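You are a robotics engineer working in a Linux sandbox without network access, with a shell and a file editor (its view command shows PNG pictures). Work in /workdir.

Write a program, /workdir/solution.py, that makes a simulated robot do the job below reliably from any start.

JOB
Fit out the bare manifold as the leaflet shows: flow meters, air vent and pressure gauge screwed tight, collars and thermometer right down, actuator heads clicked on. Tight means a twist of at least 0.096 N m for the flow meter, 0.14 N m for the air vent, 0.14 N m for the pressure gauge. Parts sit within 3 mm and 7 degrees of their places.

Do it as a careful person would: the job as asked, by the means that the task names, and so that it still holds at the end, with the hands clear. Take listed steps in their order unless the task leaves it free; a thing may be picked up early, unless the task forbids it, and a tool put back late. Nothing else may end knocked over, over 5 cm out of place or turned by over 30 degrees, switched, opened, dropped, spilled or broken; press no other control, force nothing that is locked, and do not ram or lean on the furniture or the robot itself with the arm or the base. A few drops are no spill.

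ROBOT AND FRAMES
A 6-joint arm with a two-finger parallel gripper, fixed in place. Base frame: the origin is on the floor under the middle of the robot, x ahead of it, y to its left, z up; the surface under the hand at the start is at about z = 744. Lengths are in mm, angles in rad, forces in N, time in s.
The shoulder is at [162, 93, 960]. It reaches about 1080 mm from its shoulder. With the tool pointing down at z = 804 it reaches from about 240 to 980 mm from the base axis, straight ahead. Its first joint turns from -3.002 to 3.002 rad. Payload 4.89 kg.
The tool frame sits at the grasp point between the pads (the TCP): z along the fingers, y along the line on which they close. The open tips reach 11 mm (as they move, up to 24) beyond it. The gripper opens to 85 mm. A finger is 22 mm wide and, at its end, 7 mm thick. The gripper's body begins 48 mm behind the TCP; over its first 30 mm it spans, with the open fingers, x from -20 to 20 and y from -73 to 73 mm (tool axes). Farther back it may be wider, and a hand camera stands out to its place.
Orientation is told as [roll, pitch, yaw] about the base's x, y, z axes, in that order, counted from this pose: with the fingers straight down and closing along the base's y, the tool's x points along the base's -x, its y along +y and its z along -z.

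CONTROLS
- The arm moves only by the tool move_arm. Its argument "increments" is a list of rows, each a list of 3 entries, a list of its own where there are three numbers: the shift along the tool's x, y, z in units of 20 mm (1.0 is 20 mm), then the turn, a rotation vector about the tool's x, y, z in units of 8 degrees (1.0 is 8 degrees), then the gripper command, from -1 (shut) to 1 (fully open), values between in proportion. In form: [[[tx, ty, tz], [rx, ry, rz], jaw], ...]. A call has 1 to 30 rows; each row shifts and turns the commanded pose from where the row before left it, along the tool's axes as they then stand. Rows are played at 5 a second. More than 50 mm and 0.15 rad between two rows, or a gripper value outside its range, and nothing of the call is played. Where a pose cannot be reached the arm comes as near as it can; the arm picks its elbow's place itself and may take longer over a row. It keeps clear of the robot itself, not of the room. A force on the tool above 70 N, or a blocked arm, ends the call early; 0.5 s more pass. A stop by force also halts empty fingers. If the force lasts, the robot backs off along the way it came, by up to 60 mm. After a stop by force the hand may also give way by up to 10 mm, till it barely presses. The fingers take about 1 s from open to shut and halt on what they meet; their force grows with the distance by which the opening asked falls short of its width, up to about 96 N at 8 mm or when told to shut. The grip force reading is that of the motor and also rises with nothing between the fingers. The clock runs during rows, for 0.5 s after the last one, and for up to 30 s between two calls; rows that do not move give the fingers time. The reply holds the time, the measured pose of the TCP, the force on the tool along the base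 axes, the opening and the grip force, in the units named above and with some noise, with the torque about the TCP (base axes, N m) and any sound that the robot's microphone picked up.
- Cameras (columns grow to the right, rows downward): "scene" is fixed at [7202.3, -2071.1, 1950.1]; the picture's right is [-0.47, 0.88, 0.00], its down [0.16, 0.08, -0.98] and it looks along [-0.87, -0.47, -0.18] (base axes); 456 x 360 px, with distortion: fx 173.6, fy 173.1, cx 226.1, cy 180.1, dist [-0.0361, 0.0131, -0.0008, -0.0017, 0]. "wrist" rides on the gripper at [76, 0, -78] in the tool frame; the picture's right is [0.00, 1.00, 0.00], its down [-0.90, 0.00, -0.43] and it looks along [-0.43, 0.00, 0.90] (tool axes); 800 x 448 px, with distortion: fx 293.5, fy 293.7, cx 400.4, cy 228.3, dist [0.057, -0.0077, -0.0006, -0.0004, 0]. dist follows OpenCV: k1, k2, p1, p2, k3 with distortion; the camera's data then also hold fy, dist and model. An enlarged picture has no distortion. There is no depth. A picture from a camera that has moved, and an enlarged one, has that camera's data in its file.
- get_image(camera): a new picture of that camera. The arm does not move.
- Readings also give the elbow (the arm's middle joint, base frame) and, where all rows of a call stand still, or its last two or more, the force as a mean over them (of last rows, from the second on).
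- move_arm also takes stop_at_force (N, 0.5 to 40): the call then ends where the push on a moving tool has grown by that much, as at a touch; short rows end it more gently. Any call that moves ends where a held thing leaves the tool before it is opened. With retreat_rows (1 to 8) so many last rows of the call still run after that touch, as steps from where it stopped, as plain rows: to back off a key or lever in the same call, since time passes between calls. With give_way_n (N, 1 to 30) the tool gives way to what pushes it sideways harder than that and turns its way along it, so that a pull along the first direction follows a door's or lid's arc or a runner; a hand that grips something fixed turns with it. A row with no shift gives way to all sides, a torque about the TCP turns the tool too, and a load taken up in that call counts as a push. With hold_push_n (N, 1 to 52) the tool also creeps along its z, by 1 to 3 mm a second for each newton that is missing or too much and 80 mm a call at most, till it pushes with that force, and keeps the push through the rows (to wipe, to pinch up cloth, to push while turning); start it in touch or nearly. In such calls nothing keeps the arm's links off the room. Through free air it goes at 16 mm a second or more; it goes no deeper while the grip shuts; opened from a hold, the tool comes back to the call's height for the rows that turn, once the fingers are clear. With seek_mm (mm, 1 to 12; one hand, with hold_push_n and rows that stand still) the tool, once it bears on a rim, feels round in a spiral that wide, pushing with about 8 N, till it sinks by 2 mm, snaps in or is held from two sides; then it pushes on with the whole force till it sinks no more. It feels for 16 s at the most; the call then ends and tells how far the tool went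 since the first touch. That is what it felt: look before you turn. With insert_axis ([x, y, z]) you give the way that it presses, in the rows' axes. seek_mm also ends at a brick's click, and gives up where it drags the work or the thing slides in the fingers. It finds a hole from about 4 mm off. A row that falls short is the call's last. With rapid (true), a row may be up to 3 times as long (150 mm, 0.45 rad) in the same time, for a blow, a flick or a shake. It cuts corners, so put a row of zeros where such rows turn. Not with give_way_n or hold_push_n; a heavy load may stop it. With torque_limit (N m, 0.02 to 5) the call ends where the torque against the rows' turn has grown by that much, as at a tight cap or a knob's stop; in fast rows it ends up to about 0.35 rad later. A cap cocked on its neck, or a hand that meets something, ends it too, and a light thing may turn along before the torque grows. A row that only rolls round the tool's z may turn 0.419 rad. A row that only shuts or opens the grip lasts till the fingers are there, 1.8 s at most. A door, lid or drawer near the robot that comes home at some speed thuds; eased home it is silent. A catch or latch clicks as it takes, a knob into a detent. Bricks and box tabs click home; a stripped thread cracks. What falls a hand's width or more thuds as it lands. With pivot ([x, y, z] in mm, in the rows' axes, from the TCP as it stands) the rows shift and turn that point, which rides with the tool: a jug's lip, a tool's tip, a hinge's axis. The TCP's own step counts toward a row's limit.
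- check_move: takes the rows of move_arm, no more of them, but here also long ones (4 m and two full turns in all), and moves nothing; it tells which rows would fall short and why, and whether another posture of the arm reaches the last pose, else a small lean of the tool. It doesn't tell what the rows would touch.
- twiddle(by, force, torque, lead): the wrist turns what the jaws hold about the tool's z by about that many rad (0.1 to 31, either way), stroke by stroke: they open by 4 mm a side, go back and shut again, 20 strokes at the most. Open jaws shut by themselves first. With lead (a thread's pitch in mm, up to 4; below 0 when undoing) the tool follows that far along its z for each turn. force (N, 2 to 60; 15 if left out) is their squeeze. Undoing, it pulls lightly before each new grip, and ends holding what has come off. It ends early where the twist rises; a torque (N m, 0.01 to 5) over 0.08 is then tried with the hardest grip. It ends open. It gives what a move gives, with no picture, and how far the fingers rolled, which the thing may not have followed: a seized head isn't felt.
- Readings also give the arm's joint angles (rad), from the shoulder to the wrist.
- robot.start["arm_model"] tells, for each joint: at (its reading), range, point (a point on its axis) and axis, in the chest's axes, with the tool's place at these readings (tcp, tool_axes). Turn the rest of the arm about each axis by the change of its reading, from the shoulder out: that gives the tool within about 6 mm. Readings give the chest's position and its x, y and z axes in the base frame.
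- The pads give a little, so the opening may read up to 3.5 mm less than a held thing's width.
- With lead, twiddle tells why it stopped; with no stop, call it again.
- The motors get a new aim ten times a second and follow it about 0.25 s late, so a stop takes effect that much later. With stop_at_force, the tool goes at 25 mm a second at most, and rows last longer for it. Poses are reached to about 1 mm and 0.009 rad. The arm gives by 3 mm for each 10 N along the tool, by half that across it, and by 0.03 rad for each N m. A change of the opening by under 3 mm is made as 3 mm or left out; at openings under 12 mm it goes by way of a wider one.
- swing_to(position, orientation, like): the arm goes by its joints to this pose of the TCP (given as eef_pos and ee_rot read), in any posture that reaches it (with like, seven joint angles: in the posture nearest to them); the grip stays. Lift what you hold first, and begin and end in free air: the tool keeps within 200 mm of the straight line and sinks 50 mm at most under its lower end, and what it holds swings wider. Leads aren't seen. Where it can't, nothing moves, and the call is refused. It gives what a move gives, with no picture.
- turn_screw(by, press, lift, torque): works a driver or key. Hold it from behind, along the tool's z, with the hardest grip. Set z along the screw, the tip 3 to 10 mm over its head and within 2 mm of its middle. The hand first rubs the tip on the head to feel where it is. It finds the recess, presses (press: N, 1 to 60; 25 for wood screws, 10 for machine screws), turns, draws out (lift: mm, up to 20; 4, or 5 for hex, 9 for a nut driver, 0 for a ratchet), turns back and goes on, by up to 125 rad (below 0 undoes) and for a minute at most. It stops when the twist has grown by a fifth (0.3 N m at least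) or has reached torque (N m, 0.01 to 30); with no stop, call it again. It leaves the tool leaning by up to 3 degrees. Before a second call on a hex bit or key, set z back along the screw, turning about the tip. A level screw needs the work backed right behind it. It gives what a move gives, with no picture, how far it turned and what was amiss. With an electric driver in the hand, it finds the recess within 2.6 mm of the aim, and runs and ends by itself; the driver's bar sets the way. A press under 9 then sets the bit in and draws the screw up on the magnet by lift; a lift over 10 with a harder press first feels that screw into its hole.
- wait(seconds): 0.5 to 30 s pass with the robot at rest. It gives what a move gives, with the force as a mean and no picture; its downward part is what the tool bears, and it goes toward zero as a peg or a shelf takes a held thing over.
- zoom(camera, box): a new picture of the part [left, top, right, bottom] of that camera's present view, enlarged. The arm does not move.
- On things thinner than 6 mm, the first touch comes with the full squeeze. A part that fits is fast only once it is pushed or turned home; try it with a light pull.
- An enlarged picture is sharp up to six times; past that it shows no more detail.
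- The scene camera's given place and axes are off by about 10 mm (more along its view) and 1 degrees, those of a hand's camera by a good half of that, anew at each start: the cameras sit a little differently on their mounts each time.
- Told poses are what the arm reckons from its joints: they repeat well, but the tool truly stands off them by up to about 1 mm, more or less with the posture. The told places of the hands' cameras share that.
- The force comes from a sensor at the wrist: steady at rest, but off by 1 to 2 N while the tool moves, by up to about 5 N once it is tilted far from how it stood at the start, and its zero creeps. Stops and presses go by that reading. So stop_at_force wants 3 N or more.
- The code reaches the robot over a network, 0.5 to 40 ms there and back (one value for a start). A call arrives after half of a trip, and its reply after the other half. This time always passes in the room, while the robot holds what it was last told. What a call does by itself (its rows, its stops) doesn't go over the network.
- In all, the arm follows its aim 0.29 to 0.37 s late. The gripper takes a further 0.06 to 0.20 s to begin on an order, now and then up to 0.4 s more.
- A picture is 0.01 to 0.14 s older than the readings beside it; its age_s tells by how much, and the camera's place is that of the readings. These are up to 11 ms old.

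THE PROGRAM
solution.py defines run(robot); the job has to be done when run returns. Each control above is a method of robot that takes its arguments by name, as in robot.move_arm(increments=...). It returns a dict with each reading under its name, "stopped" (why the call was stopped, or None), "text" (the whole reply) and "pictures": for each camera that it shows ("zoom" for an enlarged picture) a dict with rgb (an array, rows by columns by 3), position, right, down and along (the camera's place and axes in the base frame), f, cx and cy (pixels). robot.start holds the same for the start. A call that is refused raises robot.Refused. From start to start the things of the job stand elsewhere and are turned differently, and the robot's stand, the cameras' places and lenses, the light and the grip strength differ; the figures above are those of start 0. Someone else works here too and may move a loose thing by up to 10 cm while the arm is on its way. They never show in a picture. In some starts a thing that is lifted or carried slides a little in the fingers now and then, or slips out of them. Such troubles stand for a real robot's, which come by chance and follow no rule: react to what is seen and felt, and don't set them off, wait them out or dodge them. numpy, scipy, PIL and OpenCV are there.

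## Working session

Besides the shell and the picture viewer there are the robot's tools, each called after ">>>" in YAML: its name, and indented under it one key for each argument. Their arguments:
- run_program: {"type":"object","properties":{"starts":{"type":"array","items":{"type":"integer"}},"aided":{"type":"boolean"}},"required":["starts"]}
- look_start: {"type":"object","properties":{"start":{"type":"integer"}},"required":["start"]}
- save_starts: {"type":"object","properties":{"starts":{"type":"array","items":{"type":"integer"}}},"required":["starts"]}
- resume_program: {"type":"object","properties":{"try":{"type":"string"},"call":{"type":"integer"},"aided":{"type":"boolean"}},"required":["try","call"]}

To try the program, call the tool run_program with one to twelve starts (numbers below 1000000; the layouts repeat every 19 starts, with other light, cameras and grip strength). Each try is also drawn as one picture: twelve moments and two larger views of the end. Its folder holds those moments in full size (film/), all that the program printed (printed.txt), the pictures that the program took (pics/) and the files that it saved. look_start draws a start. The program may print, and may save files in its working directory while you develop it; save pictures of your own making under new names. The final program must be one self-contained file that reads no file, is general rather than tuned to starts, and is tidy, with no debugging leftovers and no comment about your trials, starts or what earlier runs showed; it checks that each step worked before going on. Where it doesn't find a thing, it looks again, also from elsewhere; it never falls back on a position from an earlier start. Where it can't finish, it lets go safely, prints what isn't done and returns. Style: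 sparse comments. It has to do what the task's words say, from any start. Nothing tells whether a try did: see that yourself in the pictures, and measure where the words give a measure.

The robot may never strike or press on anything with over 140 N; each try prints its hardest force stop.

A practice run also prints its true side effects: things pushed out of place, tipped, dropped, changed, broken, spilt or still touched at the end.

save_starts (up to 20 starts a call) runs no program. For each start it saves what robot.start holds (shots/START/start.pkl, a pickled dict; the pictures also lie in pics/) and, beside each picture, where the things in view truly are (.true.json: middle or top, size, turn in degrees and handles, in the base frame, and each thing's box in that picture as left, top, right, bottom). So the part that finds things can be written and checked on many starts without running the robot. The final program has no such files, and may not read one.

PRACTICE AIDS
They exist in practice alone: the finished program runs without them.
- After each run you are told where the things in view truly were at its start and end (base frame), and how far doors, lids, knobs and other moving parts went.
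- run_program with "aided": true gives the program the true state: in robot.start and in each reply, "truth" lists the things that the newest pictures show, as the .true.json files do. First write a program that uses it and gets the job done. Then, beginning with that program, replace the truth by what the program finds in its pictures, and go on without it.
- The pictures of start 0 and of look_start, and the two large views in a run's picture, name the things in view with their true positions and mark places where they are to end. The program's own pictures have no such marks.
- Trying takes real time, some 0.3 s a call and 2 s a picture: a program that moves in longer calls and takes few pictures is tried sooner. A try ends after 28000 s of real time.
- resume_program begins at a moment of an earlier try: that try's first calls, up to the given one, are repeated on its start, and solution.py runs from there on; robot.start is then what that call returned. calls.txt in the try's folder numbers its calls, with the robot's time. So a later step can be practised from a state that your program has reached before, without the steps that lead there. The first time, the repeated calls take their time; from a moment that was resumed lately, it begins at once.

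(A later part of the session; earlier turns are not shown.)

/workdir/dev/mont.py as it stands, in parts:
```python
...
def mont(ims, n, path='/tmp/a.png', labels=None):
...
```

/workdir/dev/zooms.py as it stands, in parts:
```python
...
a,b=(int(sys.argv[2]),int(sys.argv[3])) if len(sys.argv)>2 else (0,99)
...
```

View /tmp/a.png

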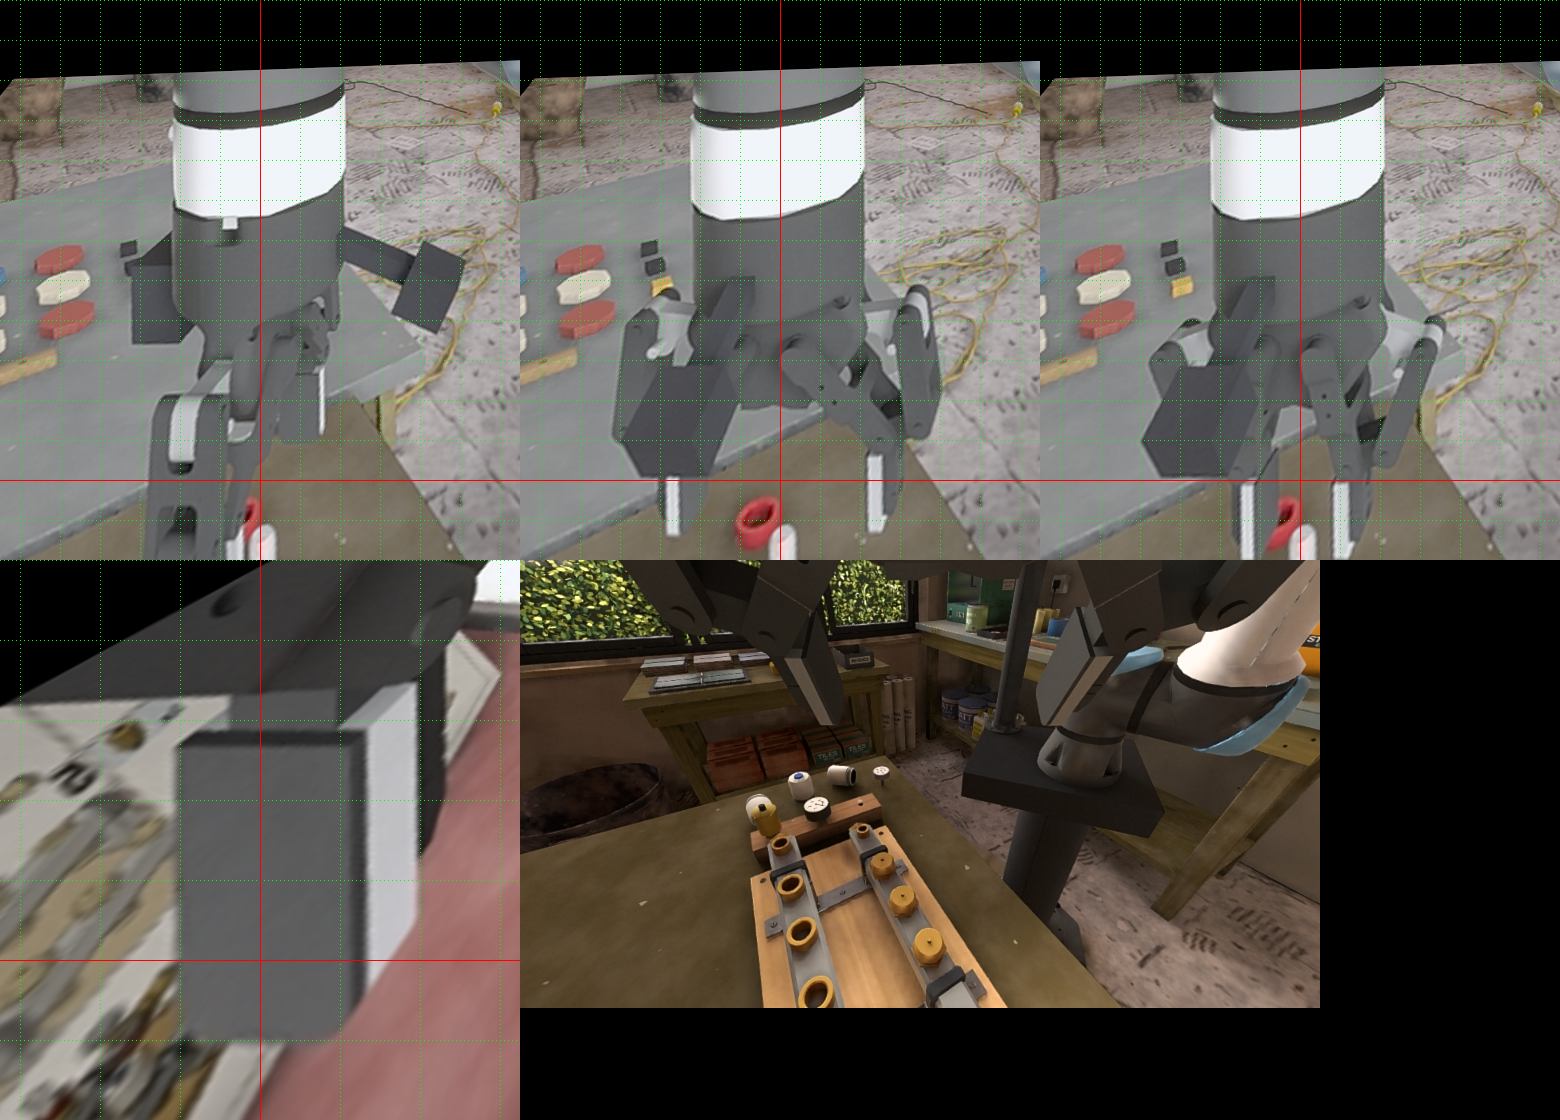

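```bash
cd /workdir && ls -la && ls dev runs shots | head -100 && cat dev/base.py && cat dev/cal0.py && cat dev/prof.py && cat dev/mont.py
```

```text
total 36
drwxr-xr-x  7 agent agent 4096 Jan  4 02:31 .
drwxr-xr-x 22 root  root  4096 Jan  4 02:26 ..
drwxr-xr-x  2 agent agent 4096 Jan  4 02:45 dev
drwxr-xr-x  2 agent agent 4096 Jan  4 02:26 pics
drwxr-xr-x  9 agent agent 4096 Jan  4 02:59 runs
drwxr-xr-x 41 agent agent 4096 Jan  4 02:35 shots
-rw-r--r--  1 agent agent 5527 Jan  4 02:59 solution.py
drwxr-xr-x  3 agent agent 4096 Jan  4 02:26 start0
dev:
base.py
cal0.py
meas.py
mont.py
prof.py
x0.npy
zooms.py

runs:
002_start1
003_start3
005_start0
006_start0
007_start0
008_start0
009_start6

shots:
0
1
10
11
12
13
14
15
16
17
18
19
2
20
21
22
23
24
25
26
27
28
29
3
30
31
32
33
34
35
36
37
38
4
5
6
7
8
9
import numpy as np, cv2, pickle, json
from scipy.spatial.transform import Rotation as Rot
np.set_printoptions(precision=3, suppress=True, linewidth=200)
R0 = np.diag([-1., 1., -1.])
def rot_of(r): return Rot.from_euler('xyz', r['ee_rot']).as_matrix() @ R0
def rpy_of(R): return Rot.from_matrix(R @ R0).as_euler('xyz').tolist()
def down(yaw, tilt=0.):
    return Rot.from_euler('z', yaw).as_matrix() @ Rot.from_euler('y', -tilt).as_matrix() @ R0
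CAMP = np.array([78., -0.7, -80.7])
class Arm:
    def __init__(s, robot):
        s.r = robot; s.last = robot.start; s.jaw = 1.; s.cp = s.p; s.cR = s.R
    @property
    def p(s): return np.array(s.last['eef_pos'])
    @property
    def R(s): return rot_of(s.last)
    def rows(s, p, R, step=40., turn=0.13):
        p0, Ra = s.cp, s.cR
        w = Rot.from_matrix(Ra.T @ R).as_rotvec()
        n = max(1, int(np.ceil(max(np.linalg.norm(p - p0) / step, np.linalg.norm(w) / turn))))
        out = []
        for i in range(n):
            Ri = Ra @ Rot.from_rotvec(w * i / n).as_matrix()
            out.append([(Ri.T @ (p - p0) / n / 20).tolist(), (w / n / np.radians(8)).tolist(), s.jaw])
        return out
    def go(s, p, R=None, step=40., **kw):
        R = s.cR if R is None else R
        rows = s.rows(np.array(p, float), R, step)
        for i in range(0, len(rows), 30):
            s.last = s.r.move_arm(increments=rows[i:i + 30], **kw)
            if s.last['stopped']:
                break
        p = np.array(p, float)
        if s.last['stopped'] and "row's line" in s.last['stopped'] and np.linalg.norm(p - s.cp) > 2:
            u = (p - s.cp) / np.linalg.norm(p - s.cp); s.cp = s.cp + u * (u @ (s.p - s.cp)); s.cR = R
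        elif s.last['stopped'] or 'hold_push_n' in kw: s.sync()
        else: s.cp, s.cR = p, R
        return s.last
    def sync(s): s.cp, s.cR = s.p, s.R
    def cam_to(s, c, R):
        return s.go(np.array(c) - R @ CAMP, R)
def proj(pic, P):
    d = np.array(P) - pic['position']
    z = d @ pic['along']
    return pic['cx'] + pic['f'] * (d @ pic['right']) / z, pic['cy'] + pic['f'] * (d @ pic['down']) / z, z
def look(a, target, dist, yaw, tilt, zoomr=None, log=None, name='', off=0.25, plain=True):
    """camera at dist from target; target appears `off` rad above the picture's middle"""
    R = down(yaw, tilt)
    ang = np.radians(25.5) - off
    d = R @ np.array([-np.sin(ang), 0, np.cos(ang)])
    c = np.array(target) - dist * d
    p = c - R @ CAMP
    if np.linalg.norm(p[:2] - a.p[:2]) > 250:
        a.go([a.p[0], a.p[1], max(a.p[2], 1050)])
        a.go([p[0], p[1], max(p[2], 1050)], R)
    a.go(p, R)
    a.last = a.r.wait(seconds=0.5)
    print(name, 'err', a.p - p, Rot.from_matrix(R.T @ a.R).as_rotvec(), a.last['joint angles'])
    r = a.r.get_image(camera='wrist'); pic = r['pictures']['wrist']
    log.append(dict(name=name, pic=pic, p=a.p, R=a.R, truth=r.get('truth')))
    if zoomr:
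        x, y, z = proj(pic, target)
        h = zoomr * pic['f'] / z; w = h * 800 / 448
        r = a.r.zoom(camera='wrist', box=[int(max(0, x - w)), int(max(0, y - h)), int(min(800, x + w)), int(min(448, y + h))])
        log.append(dict(name=name + '_z', pic=r['pictures']['zoom'], p=a.p, R=a.R))
def show(tag, r):
    extra = [l for l in r['text'].split('\n') if not l.startswith(('clock', 'eef_pos', 'ee_rot', 'contact_force:', 'torque', 'finger_gap', 'grasp_force', 'joint', 'elbow', 'chest'))]
    print(tag, 't', r['clock'], r['eef_pos'], r['ee_rot'], 'F', r['contact_force'], 'T', r['torque'], 'gap', r['finger_gap'], r['grasp_force'], 'q6', r['joint angles'][-1], extra)
def jaw(a, mm, n=3):
    a.jaw = float(np.clip(mm / 42.5 - 1, -1, 1))
    a.last = a.r.move_arm(increments=[[[0, 0, 0], [0, 0, 0], a.jaw]] * n)
    return a.last
def snap(a, box=(250, 180, 550, 448)):
    return a.r.zoom(camera='wrist', box=list(box))
def fine(a, p, R, n=2):
    a.go(p, R)
    for i in range(n): a.go(p, R)
    return a.last
def still(a, n=3, **kw):
    a.last = a.r.move_arm(increments=[[[0, 0, 0], [0, 0, 0], a.jaw]] * n, **kw)
    return a.last
from base import *
import time, sys
from scipy.optimize import least_squares
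from scipy.sparse import coo_matrix
from scipy.sparse.csgraph import connected_components
def axes(pic):
    return Rot.from_matrix(np.array([pic['right'],pic['down'],pic['along']]).T).as_matrix()
def norm_pts(pic, uv):
    K=np.array([[pic['f'],0,pic['cx']],[0,pic.get('fy',pic['f']),pic['cy']],[0,0,1]])
    return cv2.undistortPointsIter(np.array(uv,float).reshape(-1,1,2)+0.5,K,np.array(pic.get('dist',np.zeros(5)),float),None,None,(cv2.TERM_CRITERIA_COUNT,20,0)).reshape(-1,2)
def feats(pic):
    g=cv2.cvtColor(pic['rgb'],cv2.COLOR_RGB2GRAY)
    g=cv2.createCLAHE(2.,(8,4)).apply(g)
    m=np.full(g.shape,255,np.uint8)
    if 'dist' in pic:
        m[255:,:335]=0; m[255:,465:]=0; m[400:]=0
    k,d=cv2.SIFT_create(2500,contrastThreshold=0.02,enable_precise_upscale=True).detectAndCompute(g,m)
    d=np.sqrt(d/d.sum(1,keepdims=True))
    return norm_pts(pic,[p.pt for p in k]),d
def calib(pics, intr=True):
    F=[feats(p) for p in pics]
    A=np.array([axes(p) for p in pics]); C=np.array([p['position'] for p in pics])
    off=np.cumsum([0]+[len(f[0]) for f in F])
    xy=np.vstack([f[0] for f in F]); view=np.repeat(np.arange(len(F)),np.diff(off))
    pairs=[]
    for i in range(len(F)):
        for j in range(i):
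            S=F[i][1]@F[j][1].T
            b=S.argmax(1); s1=S[np.arange(len(S)),b]; back=S.argmax(0)
            S[np.arange(len(S)),b]=0; s2=S.max(1)
            ok=(back[b]==np.arange(len(S)))&((1-s1)<0.7*(1-s2))
            pairs.append(np.c_[np.nonzero(ok)[0]+off[i],b[ok]+off[j]])
    pairs=np.vstack(pairs)
    def rays(x,idx):
        v=np.c_[xy[idx]*(1+x[6])+x[7:9],np.ones(len(idx))]
        v=v@Rot.from_rotvec(x[:3]).as_matrix().T
        v=np.einsum('nij,nj->ni',A[view[idx]],v); v/=np.linalg.norm(v,axis=1,keepdims=True)
        return (C+A@x[3:6])[view[idx]],v
    def gap(x,P):
        o1,v1=rays(x,P[:,0]); o2,v2=rays(x,P[:,1])
        b=o2-o1; n1=np.cross(b,v1); n2=np.cross(b,v2)
        return 293*(n1*v2).sum(1)/np.sqrt((n1**2).sum(1)+(n2**2).sum(1))
    sig=np.array([.02,.02,.02,10,10,15]+([.01,.01,.01] if intr else [1e-6]*3))
    x=np.zeros(9)
    P=pairs[np.abs(gap(x,pairs))<25]
    for fs in (3,0.7):
        x=least_squares(lambda u:np.r_[gap(u*sig,P),u],x/sig,loss='cauchy',f_scale=fs).x*sig
    P=pairs[np.abs(gap(x,pairs))<1.2]
    print(len(pairs),len(P),'epi',np.degrees(x[:3]),x[3:6],x[6:]*293)
    n=len(xy); _,lab=connected_components(coo_matrix((np.ones(len(P)),(P[:,0],P[:,1])),shape=(n,n)),directed=False)
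    cnt=np.bincount(lab); idx=np.nonzero(cnt[lab]>=3)[0]
    _,t=np.unique(lab[idx],return_inverse=True)
    def res(x,full=False):
        o,v=rays(x,idx)
        Q=np.eye(3)-v[:,:,None]*v[:,None,:]
        H=np.zeros((t.max()+1,3,3)); g=np.zeros((t.max()+1,3))
        np.add.at(H,t,Q); np.add.at(g,t,np.einsum('nij,nj->ni',Q,o))
        X=np.linalg.solve(H+1e-9*np.eye(3),g[:,:,None])[:,:,0]
        d=X[t]-o
        e=293*np.einsum('nij,nj->ni',Q,d)/np.linalg.norm(d,axis=1,keepdims=True)
        return (X,e) if full else e.ravel()
    s=least_squares(lambda u:np.r_[res(u*sig),0.3*u],x/sig,loss='cauchy',f_scale=0.4); x=s.x*sig
    X,e=res(x,True)
    print(t.max()+1,'ba ',np.degrees(x[:3]),x[3:6],x[6:]*293,'med',np.median(np.linalg.norm(e,axis=1)))
    print('  sd',np.sqrt(np.diag(np.linalg.inv(s.jac.T@s.jac)))*sig*0.3*np.array([57.3]*3+[1]*3+[293]*3))
    print('  per view mean err',[np.round(np.linalg.norm(np.median(e[view[idx]==k],0)),2).item() for k in range(len(F))])
    return x,X
if __name__=='__main__':
    L=pickle.load(open('../runs/005_start0/log.pkl','rb'))
    for l in L[:8]:
        print(l['R'].T@(l['pic']['position']-l['p']),np.degrees(Rot.from_matrix(l['R'].T@axes(l['pic'])).as_rotvec()))
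    for sel in ([0,1,2,3,4,5,6],[0,1,2,3,4,5,6,7,9,11,13],[7,9,11,13],[8,10,12,14],[0,1,2,3,4,5,6]+list(range(7,53,2))):
        for intr in (False,True):
            t=time.time(); x,X=calib([L[i]['pic'] for i in sel],intr); print('  t',time.time()-t)
from meas import *
class Lathe:
    def __init__(s, pts):
        s.q=np.array(pts,float); s.a=s.q[:-1]; s.d=np.diff(s.q,axis=0); s.len=np.linalg.norm(s.d,axis=1)
        s.n=np.c_[s.d[:,1],-s.d[:,0]]/s.len[:,None]; s.c=(s.n*s.a).sum(1)
    def hit(s,o,D):
        nr,nz=s.n.T; k=s.c-nz*o[2]; m=D[:,2:]*nz
        A=nr**2*(D[:,:2]**2).sum(1,keepdims=True)-m**2
        B=nr**2*(D[:,:2]@o[:2])[:,None]+k*m
        C=nr**2*(o[:2]@o[:2])-k**2
        root=np.sqrt(np.maximum(B*B-A*C,0)); A=np.where(abs(A)<1e-12,1e-12,A)
        t=np.array([-B-root,-B+root])/A
        r=np.hypot(o[0]+t*D[:,:1],o[1]+t*D[:,1:2])-s.a[:,0]; z=o[2]+t*D[:,2:]-s.a[:,1]
        u=(r*s.d[:,0]+z*s.d[:,1])/s.len**2
        t=np.where((abs(r*nr+z*nz)<0.01)&(u>=0)&(u<=1),t,np.inf).min(0)
        return t.min(1),t.argmin(1)
    def edges(s,o,step=1.5):
        out=[]
        rho=np.hypot(*o[:2]); ph0=np.arctan2(o[1],o[0])
        for i in range(len(s.a)):
            if s.a[i,0]>0:
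                ph=np.linspace(0,2*np.pi,max(8,int(6.28*s.a[i,0]/step)),endpoint=False)
                out.append(np.c_[ph*0+i,ph,ph*0])
            if abs(s.n[i,0])>0.01:
                c=(s.c[i]-s.n[i,1]*o[2])/(s.n[i,0]*rho)
                if abs(c)<1:
                    n=max(1,int(s.len[i]/step)); u=(np.arange(n)+.5)/n
                    for sg in(-1,1): out.append(np.c_[i+u,u*0+ph0+sg*np.arccos(c),u*0+1])
        E=np.vstack(out); P=s.at(E)
        t,_=s.hit(o,P-o)
        return E[(1-t)*np.linalg.norm(P-o,axis=1)<0.2]
    def at(s,E):
        r=np.interp(E[:,0],np.arange(len(s.q)),s.q[:,0]); z=np.interp(E[:,0],np.arange(len(s.q)),s.q[:,1])
        return np.c_[r*np.cos(E[:,1]),r*np.sin(E[:,1]),z]
def frame(ax):
    ax=np.array(ax)/np.linalg.norm(ax); u=np.cross([0.6,0.3,0.5],ax); u/=np.linalg.norm(u); return np.c_[u,np.cross(ax,u),ax]
def fitprof(fn,p0,pos,ax,views,free_ax=False,wins=(12,8,5,3,2,2),fixz=True):
    p0=np.array(p0,float); F=frame(ax); u=np.zeros(len(p0)+5)
    def st(u):
        return Lathe(fn(*(p0+u[5:]))),pos+u[:3]*[1,1,not fixz],F@Rot.from_rotvec(np.r_[u[3:5],0]*0.03*free_ax).as_matrix()
    ims={i:cv2.GaussianBlur(np.sqrt(Vs[i].pic['rgb'].astype(np.float32)),(0,0),0.7) for i in views}
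    for w in wins:
        la,P,Rm=st(u); obs=[]
        for i in views:
            v=Vs[i]; E=la.edges(Rm.T@(v.C-P))
            uv=v.proj(P+la.at(E)@Rm.T); E2=E+np.c_[E[:,2]*.01,(1-E[:,2])*.01,E[:,2]*0]
            t=v.proj(P+la.at(E2)@Rm.T)-uv; n=np.c_[t[:,1],-t[:,0]]/np.linalg.norm(t,axis=1,keepdims=True)
            k=np.arange(-w-.5,w+.51,.25); S=(uv[:,None]+n[:,None]*k[:,None]).astype(np.float32)
            pr=cv2.remap(ims[i],S[...,0],S[...,1],cv2.INTER_CUBIC)
            g=np.linalg.norm(pr[:,4:]-pr[:,:-4],axis=2); k=k[2:-2]
            b=(g*np.exp(-.3*(k/w)**2)).argmax(1); ok=(g.max(1)>0.2)&(b>0)&(b<len(k)-1)
            obs.append((v,E[ok],(uv+n*k[b][:,None])[ok],n[ok]))
        def res(u):
            la,P,Rm=st(u)
            return np.concatenate([((v.proj(P+la.at(E)@Rm.T)-uv)*n).sum(1) for v,E,uv,n in obs]+[u*0.5])
        u=least_squares(res,u,loss='cauchy',f_scale=w/4).x
    la,P,Rm=st(u); print(P,Rm[:,2],np.round(la.q,1).tolist())
    out=[]
    for i in views:
        v=Vs[i]; im=v.pic['rgb'].copy(); uv=v.proj(P+la.at(la.edges(Rm.T@(v.C-P),1.5))@Rm.T)
        c=(uv.max(0)+uv.min(0))/2; k=330/(uv.max(0)-uv.min(0)).max()
        im=cv2.warpAffine(im,np.array([[k,0,190-k*c[0]],[0,k,190-k*c[1]]]),(380,380),flags=cv2.INTER_CUBIC)
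        for q in (uv-c)*k+190: cv2.circle(im,tuple(np.round(q*8).astype(int)),7,(0,255,255),-1,cv2.LINE_AA,3)
        out.append(im[::-1,::-1])
    return out
if __name__=='__main__':
    Z=[0,0,1]; o=[]
    o+=fitprof(lambda a,b,c,d,e,f,g:[(0,0),(7,0),(7,9.9),(12.8,9.9),(12.8,a),(b,a),(b,c),(d,c),(d,e),(f,g),(0,g)],[20,10,31,7.5,67,5.5,70.3],np.array([569,-132,763.]),Z,[16,18,20],wins=(5,3,2,2))
    o+=fitprof(lambda a,b,c,d,e:[(a,0.9),(a+.9,0),(b-.5,0),(b,.5),(b,c-d),(b-d,c),(a+e,c),(a,c-e),(a,0.9)],[10.3,14.5,13.4,.6,1],np.array([648,-105,744.]),Z,[22,24],wins=(5,3,2,2))
    o+=fitprof(lambda a,b,c,d,e,f,g,h:[(0,0),(6,0),(6,9.9),(9.2,9.9),(9.2,a),(b-4,a),(b,c),(b,d),(e,d),(e,f),(g,f),(g,h),(0,h)],[17,15.5,21,53,16.5,59,4,68.4],np.array([429,-580,763.]),Z,[26,28,30])
    o+=fitprof(lambda a,b,c,d,e:[(0,0),(5,0),(5,9.9),(7,9.9),(7,a),(b,a),(b,c),(d,e),(0,e)],[18,20,38.5,18,39.7],np.array([368,-543,763.]),Z,[32,34])
    o+=fitprof(lambda a,b,c,d,e,f,g:[(0,0),(a,0),(a,b),(c,d),(c,e),(f,g),(0,g)],[17,11,3.5,13,34,2,36.7],np.array([231,-456,744.]),Z,[36,38])
    hd=lambda a,b,c,d,e,f,g,h,i,j,k:[(0,12),(k,12),(k,0),(a,0),(a,b),(a,c),(d,e),(d,f),(g,h),(i,h),(i,j),(0,j)]
    o+=fitprof(hd,[18.5,1,8,20,11,46,16.5,50.5,7.5,53.6,15],np.array([174,-582,744.]),Z,[42,44,46],wins=(5,3,2,2))
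    mont(o,5,'/tmp/a.png'); o=[]
    t=Vs[48].ray([799-210-290,447-180]+np.array([0,0]),False)
    for yaw in (125+90,):
        ax=np.array([np.cos(np.radians(yaw)),np.sin(np.radians(yaw)),0])
    top=tri({48:(210+660-380,627-448),50:(210+1026-760,725-448)}); print(top)
    ax=top[0]-[270,-631,764]; ax/=np.linalg.norm(ax); print(ax)
    o+=fitprof(hd,[18.5,1,8,20,11,46,16.5,50.5,7.5,53.6,15],np.array([270,-631,764.])-27*ax,ax,[48,50,52],True,fixz=False)
    port=lambda a,b,c,d,e:[(a,-b),(a,-.5),(a-.5,0),(c+d,0),(c,-e),(c,-12)]
    for P,p in (([538.8,-402.9,853.4],[11.5,10,8,.8,.8]),([463,-490.9,853],[10,10,7,.8,.8]),([610.9,-319.7,868.3],[7,22,3.7,.6,.6]),([387.9,-429.7,824.4],[9.5,10,6,.8,.8])):
        o+=fitprof(port,p,np.array(P),Z,[8,10,12],fixz=False,wins=(2,2,1.5))
    o+=fitprof(lambda a,b,c,d:[(a,-b),(a,-.7),(a-.7,0),(c,0),(c,d),(0,d)],[14,10,2,4],np.array([466.1,-340,829]),Z,[8,12,14],fixz=False,wins=(3,2,2,1.5))
    mont(o,6,'/tmp/b.png')
import cv2, numpy as np
def mont(ims, n, path='/tmp/a.png', labels=None):
    ims=[np.ascontiguousarray(i).copy() for i in ims]
    if labels is not None:
        for i,l in zip(ims,labels): cv2.putText(i,str(l),(5,20),0,0.6,(0,255,0),2)
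    h=max(i.shape[0] for i in ims); w=max(i.shape[1] for i in ims)
    ims=[np.pad(i,((0,h-i.shape[0]),(0,w-i.shape[1]),(0,0))) for i in ims]
    while len(ims)%n: ims.append(np.zeros_like(ims[0]))
    cv2.imwrite(path,np.vstack([np.hstack(ims[i:i+n]) for i in range(0,len(ims),n)])[:,:,::-1])
```

```bash
cd /workdir && cat solution.py | tail -80; ls shots/0 shots/0/pics; cat shots/0/pics/*wrist.true.json | head -c 5000
```

```text
        for i in range(n):
            Ri = Ra @ Rot.from_rotvec(w * i / n).as_matrix()
            out.append([(Ri.T @ (p - p0) / n / 20).tolist(), (w / n / np.radians(8)).tolist(), s.jaw])
        return out
    def go(s, p, R=None, step=40., **kw):
        R = s.cR if R is None else R
        rows = s.rows(np.array(p, float), R, step)
        for i in range(0, len(rows), 30):
            s.last = s.r.move_arm(increments=rows[i:i + 30], **kw)
            if s.last['stopped']:
                break
        p = np.array(p, float)
        if s.last['stopped'] and "row's line" in s.last['stopped'] and np.linalg.norm(p - s.cp) > 2:
            u = (p - s.cp) / np.linalg.norm(p - s.cp); s.cp = s.cp + u * (u @ (s.p - s.cp)); s.cR = R
        elif s.last['stopped'] or 'hold_push_n' in kw: s.sync()
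        else: s.cp, s.cR = p, R
        return s.last
    def sync(s): s.cp, s.cR = s.p, s.R
    def cam_to(s, c, R):
        return s.go(np.array(c) - R @ CAMP, R)
def proj(pic, P):
    d = np.array(P) - pic['position']
    z = d @ pic['along']
    return pic['cx'] + pic['f'] * (d @ pic['right']) / z, pic['cy'] + pic['f'] * (d @ pic['down']) / z, z
def look(a, target, dist, yaw, tilt, zoomr=None, log=None, name='', off=0.25, plain=True):
    """camera at dist from target; target appears `off` rad above the picture's middle"""
    R = down(yaw, tilt)
    ang = np.radians(25.5) - off
    d = R @ np.array([-np.sin(ang), 0, np.cos(ang)])
    c = np.array(target) - dist * d
    p = c - R @ CAMP
    if np.linalg.norm(p[:2] - a.p[:2]) > 250:
        a.go([a.p[0], a.p[1], max(a.p[2], 1050)])
        a.go([p[0], p[1], max(p[2], 1050)], R)
    a.go(p, R)
    a.last = a.r.wait(seconds=0.5)
    print(name, 'err', a.p - p, Rot.from_matrix(R.T @ a.R).as_rotvec(), a.last['joint angles'])
    r = a.r.get_image(camera='wrist'); pic = r['pictures']['wrist']
    log.append(dict(name=name, pic=pic, p=a.p, R=a.R, truth=r.get('truth')))
    if zoomr:
        x, y, z = proj(pic, target)
        h = zoomr * pic['f'] / z; w = h * 800 / 448
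        r = a.r.zoom(camera='wrist', box=[int(max(0, x - w)), int(max(0, y - h)), int(min(800, x + w)), int(min(448, y + h))])
        log.append(dict(name=name + '_z', pic=r['pictures']['zoom'], p=a.p, R=a.R))
def show(tag, r):
    extra = [l for l in r['text'].split('\n') if not l.startswith(('clock', 'eef_pos', 'ee_rot', 'contact_force:', 'torque', 'finger_gap', 'grasp_force', 'joint', 'elbow', 'chest'))]
    print(tag, 't', r['clock'], r['eef_pos'], r['ee_rot'], 'F', r['contact_force'], 'T', r['torque'], 'gap', r['finger_gap'], r['grasp_force'], 'q6', r['joint angles'][-1], extra)
def jaw(a, mm, n=3):
    a.jaw = float(np.clip(mm / 42.5 - 1, -1, 1))
    a.last = a.r.move_arm(increments=[[[0, 0, 0], [0, 0, 0], a.jaw]] * n)
    return a.last
def snap(a, box=(250, 180, 550, 448)):
    return a.r.zoom(camera='wrist', box=list(box))
def fine(a, p, R, n=2):
    a.go(p, R)
    for i in range(n): a.go(p, R)
    return a.last
def still(a, n=3, **kw):
    a.last = a.r.move_arm(increments=[[[0, 0, 0], [0, 0, 0], a.jaw]] * n, **kw)
    return a.last
Z = np.array([0, 0, 1.]); d = np.radians
def run(robot):
    a = Arm(robot); log = []
    sc = robot.start['pictures']['scene']
    def shot():
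        a.last = robot.wait(seconds=0.5)
        x, y, z = proj(sc, a.p - a.R[:, 2] * 90); h = 150 * sc['f'] / z; w = h * 456 / 360
        r = robot.zoom(camera='scene', box=[int(max(0, x - w)), int(max(0, y - h)), int(min(456, x + w)), int(min(360, y + h))])
        log.append(dict(pic=r['pictures']['zoom'], p=a.p, R=a.R))
    a.go([560, -150, 1000], down(0)); shot()
    a.go([560, -150, 1000], down(d(90))); shot()
    jaw(a, 35); shot()
    jaw(a, 85)
    a.go([560, -150, 1100], down(d(-45)))
    a.go([560, -150, 1100], down(d(-160), d(30))); robot.get_image(camera='wrist')
    a.go([560, -150, 1100], down(d(-45)))
    a.go([300, -450, 1000], down(d(-45)))
    for p, R in (([200, -420, 860], down(d(0), d(50))), ([170, -560, 860], down(d(-30), d(55))), ([41, -527, 770], down(d(-90), d(0))), ([41, -527, 770], down(d(-90), d(45))), ([41, -527, 770], down(d(0), d(45))), ([41, -527, 770], down(d(-180), d(45))),([41, -527, 770], down(d(-90), d(-45))), ([953, -234, 775], down(d(-20), 0)), ([953, -234, 775], down(d(-20), d(15))), ([300, -300, 860], down(d(-45), d(60))), ([0, -400, 900], down(d(-90), 0)), ([-100, -500, 900], down(d(-90), 0))):
        r = robot.check_move(increments=a.rows(np.array(p, float), R, 50, .15)[:30]); print(p, {k: v for k, v in r.items() if k != 'truth'})
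    pickle.dump(log, open('log.pkl', 'wb'))
shots/0:
pics
start.pkl

shots/0/pics:
000_scene.json
000_scene.png
000_scene.true.json
000_wrist.json
000_wrist.png
000_wrist.true.json
{"time_s": 0.0, "things": [{"name": "locking collar", "centre": [759.0, -70.0, 751.0], "size": [29.0, 29.0, 13.0], "yaw": -146.0, "tilt": 0, "foot_top_z": [744.0, 757.0], "box": [502, 290, 510, 306]}, {"name": "locking collar", "centre": [648.0, -105.0, 751.0], "size": [29.0, 29.0, 13.0], "yaw": -118.0, "tilt": 0, "foot_top_z": [744.0, 757.0], "box": [491, 236, 512, 255]}, {"name": "locking collar", "centre": [778.0, -188.0, 751.0], "size": [29.0, 29.0, 13.0], "yaw": -122.0, "tilt": 0, "foot_top_z": [744.0, 757.0], "box": [439, 298, 455, 315]}, {"name": "flow meter", "centre": [569.0, -132.0, 798.0], "size": [28.0, 24.0, 70.0], "yaw": -126.0, "tilt": 0, "foot_top_z": [763.0, 834.0], "box": [487, 198, 515, 227]}, {"name": "flow meter", "centre": [622.0, -170.0, 798.0], "size": [28.0, 24.0, 70.0], "yaw": -126.0, "tilt": 0, "foot_top_z": [763.0, 834.0], "box": [458, 231, 481, 262]}, {"name": "flow meter", "centre": [675.0, -209.0, 798.0], "size": [28.0, 24.0, 70.0], "yaw": -126.0, "tilt": 0, "foot_top_z": [763.0, 834.0], "box": [433, 259, 451, 292]}, {"name": "actuator head", "centre": [349.0, -690.0, 764.0], "size": [40.0, 40.0, 54.0], "yaw": 132.0, "tilt": 90, "foot_top_z": [744.0, 784.0], "box": [-14, -14, 77, 56]}, {"name": "air vent", "centre": [429.0, -580.0, 798.0], "size": [33.0, 33.0, 68.0], "yaw": -121.0, "tilt": 0, "foot_top_z": [763.0, 832.0], "box": [107, 87, 167, 121]}, {"name": "pressure gauge", "centre": [368.0, -543.0, 783.0], "size": [40.0, 40.0, 40.0], "yaw": -121.0, "tilt": 0, "foot_top_z": [763.0, 803.0], "box": [128, 17, 183, 65]}, {"name": "flow meter block", "centre": [622.0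, -170.0, 758.0], "size": [193.0, 43.0, 29.0], "yaw": -36.0, "tilt": 0, "foot_top_z": [744.0, 773.0], "box": [418, 177, 521, 285]}, {"name": "gauge block", "centre": [368.0, -543.0, 758.0], "size": [202.0, 43.0, 29.0], "yaw": -31.0, "tilt": 0, "foot_top_z": [744.0, 773.0], "box": [135, -8, 224, 135]}]}
```

View /workdir/start0/pics/000_wrist.png

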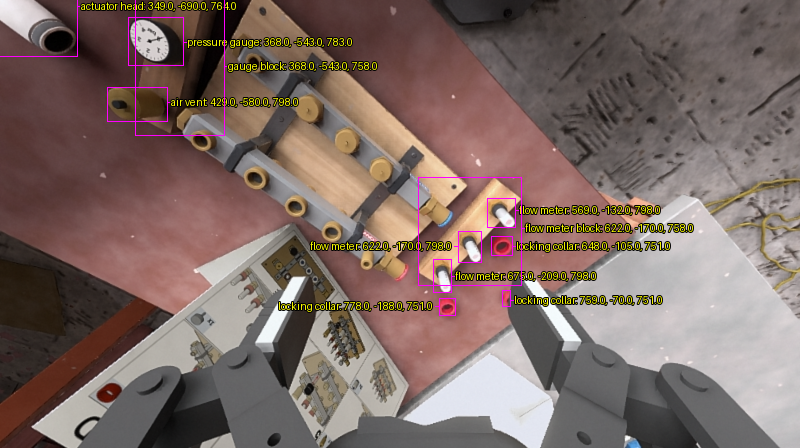

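```bash
cd /workdir && cat dev/meas.py && cat dev/zooms.py && ls runs/005_start0 runs/005_start0/pics | head -30 && cd dev && python -c "
import pickle,numpy as np
from mont import mont
L=pickle.load(open('../runs/005_start0/log.pkl','rb'))
for i,l in enumerate(L[:16]): print(i,l['name'],l['p'])
mont([L[i]['pic']['rgb'] for i in (0,1,2,3,4,5,7,9)],2,'/tmp/a.png',range(8))
"
```

```text
from cal0 import *
from mont import mont
import os
L=pickle.load(open('../runs/005_start0/log.pkl','rb'))
if not os.path.exists('x0.npy'):
    x,X=calib([L[i]['pic'] for i in [0,1,2,3,4,5,6]+list(range(7,53,2))],False); np.save('x0.npy',x)
x=np.load('x0.npy')
class V:
    def __init__(s,pic):
        s.pic=pic; A=axes(pic); s.C=pic['position']+A@x[3:6]; s.A=A@Rot.from_rotvec(x[:3]).as_matrix()
        s.f=np.array([pic['f'],pic.get('fy',pic['f'])]); s.c=np.array([pic['cx'],pic['cy']])-0.5
    def proj(s,P):
        d=(np.array(P)-s.C)@s.A
        return d[...,:2]/d[...,2:]*s.f+s.c
    def ray(s,uv,flip=True):
        uv=np.array(uv,float)
        if flip: uv=np.array([799,447])-uv
        v=s.A@np.r_[(uv-s.c)/s.f,1]; return v/np.linalg.norm(v)
Vs={i:V(l['pic']) for i,l in enumerate(L)}
def tri(obs):
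    H=0;g=0
    for i,uv in obs.items():
        v=Vs[i].ray(uv); Q=np.eye(3)-np.outer(v,v); H=H+Q; g=g+Q@Vs[i].C
    P=np.linalg.solve(H,g)
    return P,[np.round(np.linalg.norm(np.array([799,447])-Vs[i].proj(P)-uv),1).item() for i,uv in obs.items()]
if __name__=='__main__':
    pts=dict(pocket=[(252,103),(1068,78),(217,609),(1203,500)],m1=[(366,102),(1169,89),(295,576),(1262,554)],m2=[(466,95),(1259,83),(348,538),(1328,592)],m3=[(565,88),(1348,77),(391,506),(1414,641)],
      vent=[(682,80),(1450,72),(431,476),(1549,718)],v1=[(379,290),(1181,262),(441,665),(1134,651)],v2=[(480,282),(1281,254),(482,614),(1195,707)],v3=[(577,275),(1381,247),(513,572),(1274,781)],g=[(698,266),(1502,242),(545,534)],
      b1=[(197,383),(968,422),(96,800)],b2=[(750,344),(1587,372),(616,587)],b3=[(204,73),None,None,(1200,577)],red=[(159,129),(979,128),(133,749),(1150,524)],blue=[(173,301),(960,301),(298,880),(1045,594)],
      s1=[(218,358),(995,392),None,(1011,667)],s2=[(723,322),(1553,347),(596,591)],s3=[(222,90),None,(133,786)])
    pts['b1']=[(197,383),(968,422),None,(985,663)]; pts['b3']=[(204,73),None,(96,800)]
    O=[(0,0),(800,0),(0,448),(800,448)]
    R={}
    for k,v in pts.items():
        P,e=tri({i:np.array(p)-o for i,p,o in zip((8,10,12,14),v,O) if p}); R[k]=P; print(k,P,e)
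    u=R['vent']-R['pocket']; u[2]=0; u/=np.linalg.norm(u); M=np.array([u,np.cross([0,0,1],u),[0,0,1]])
    print(np.degrees(np.arctan2(u[1],u[0])))
    for k in R: print(k,M@(R[k]-np.r_[R['m2'][:2],744]))
import sys,glob
from mont import *
fs=sorted(glob.glob(f'../runs/{sys.argv[1]}*/pics/*zoom.png'))
a,b=(int(sys.argv[2]),int(sys.argv[3])) if len(sys.argv)>2 else (0,99)
fs=fs[a:b]
mont([cv2.resize(cv2.imread(f)[::-1,::-1,::-1][:,130:670],None,fx=.6,fy=.6,interpolation=cv2.INTER_AREA) for f in fs],5,'/tmp/a.png',[f.split('/')[-1][:3] for f in fs])
runs/005_start0:
calls.txt
film
film.png
log.pkl
pics
printed.txt
solution.py

runs/005_start0/pics:
000_scene.json
000_scene.png
000_wrist.json
000_wrist.png
003_wrist.json
003_wrist.png
007_wrist.json
007_wrist.png
011_wrist.json
011_wrist.png
015_wrist.json
015_wrist.png
018_wrist.json
018_wrist.png
022_wrist.json
022_wrist.png
026_wrist.json
026_wrist.png
029_wrist.json
029_wrist.png
0 cal [ 519.6 -300.7 1099.6]
1 cal [ 520.3 -299.4 1099.9]
2 cal [ 520.2 -299.4 1100.3]
3 cal [ 613.6 -423.4 1082.4]
4 cal [ 445.5 -253.9 1092.6]
5 cal [ 534.7 -251.4 1102.2]
6 cal [ 441.  -343.5 1100.6]
7 man [ 559.7 -368.7 1036.7]
8 man_z [ 559.7 -368.7 1036.7]
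9 man [ 485.9 -294.4 1038. ]
10 man_z [ 485.9 -294.4 1038. ]
11 man [ 543.5 -204.4 1007.2]
12 man_z [ 543.5 -204.4 1007.2]
13 man [ 393.8 -350.6 1008. ]
14 man_z [ 393.8 -350.6 1008. ]
15 fm [ 621.1 -150.8  917.5]
```

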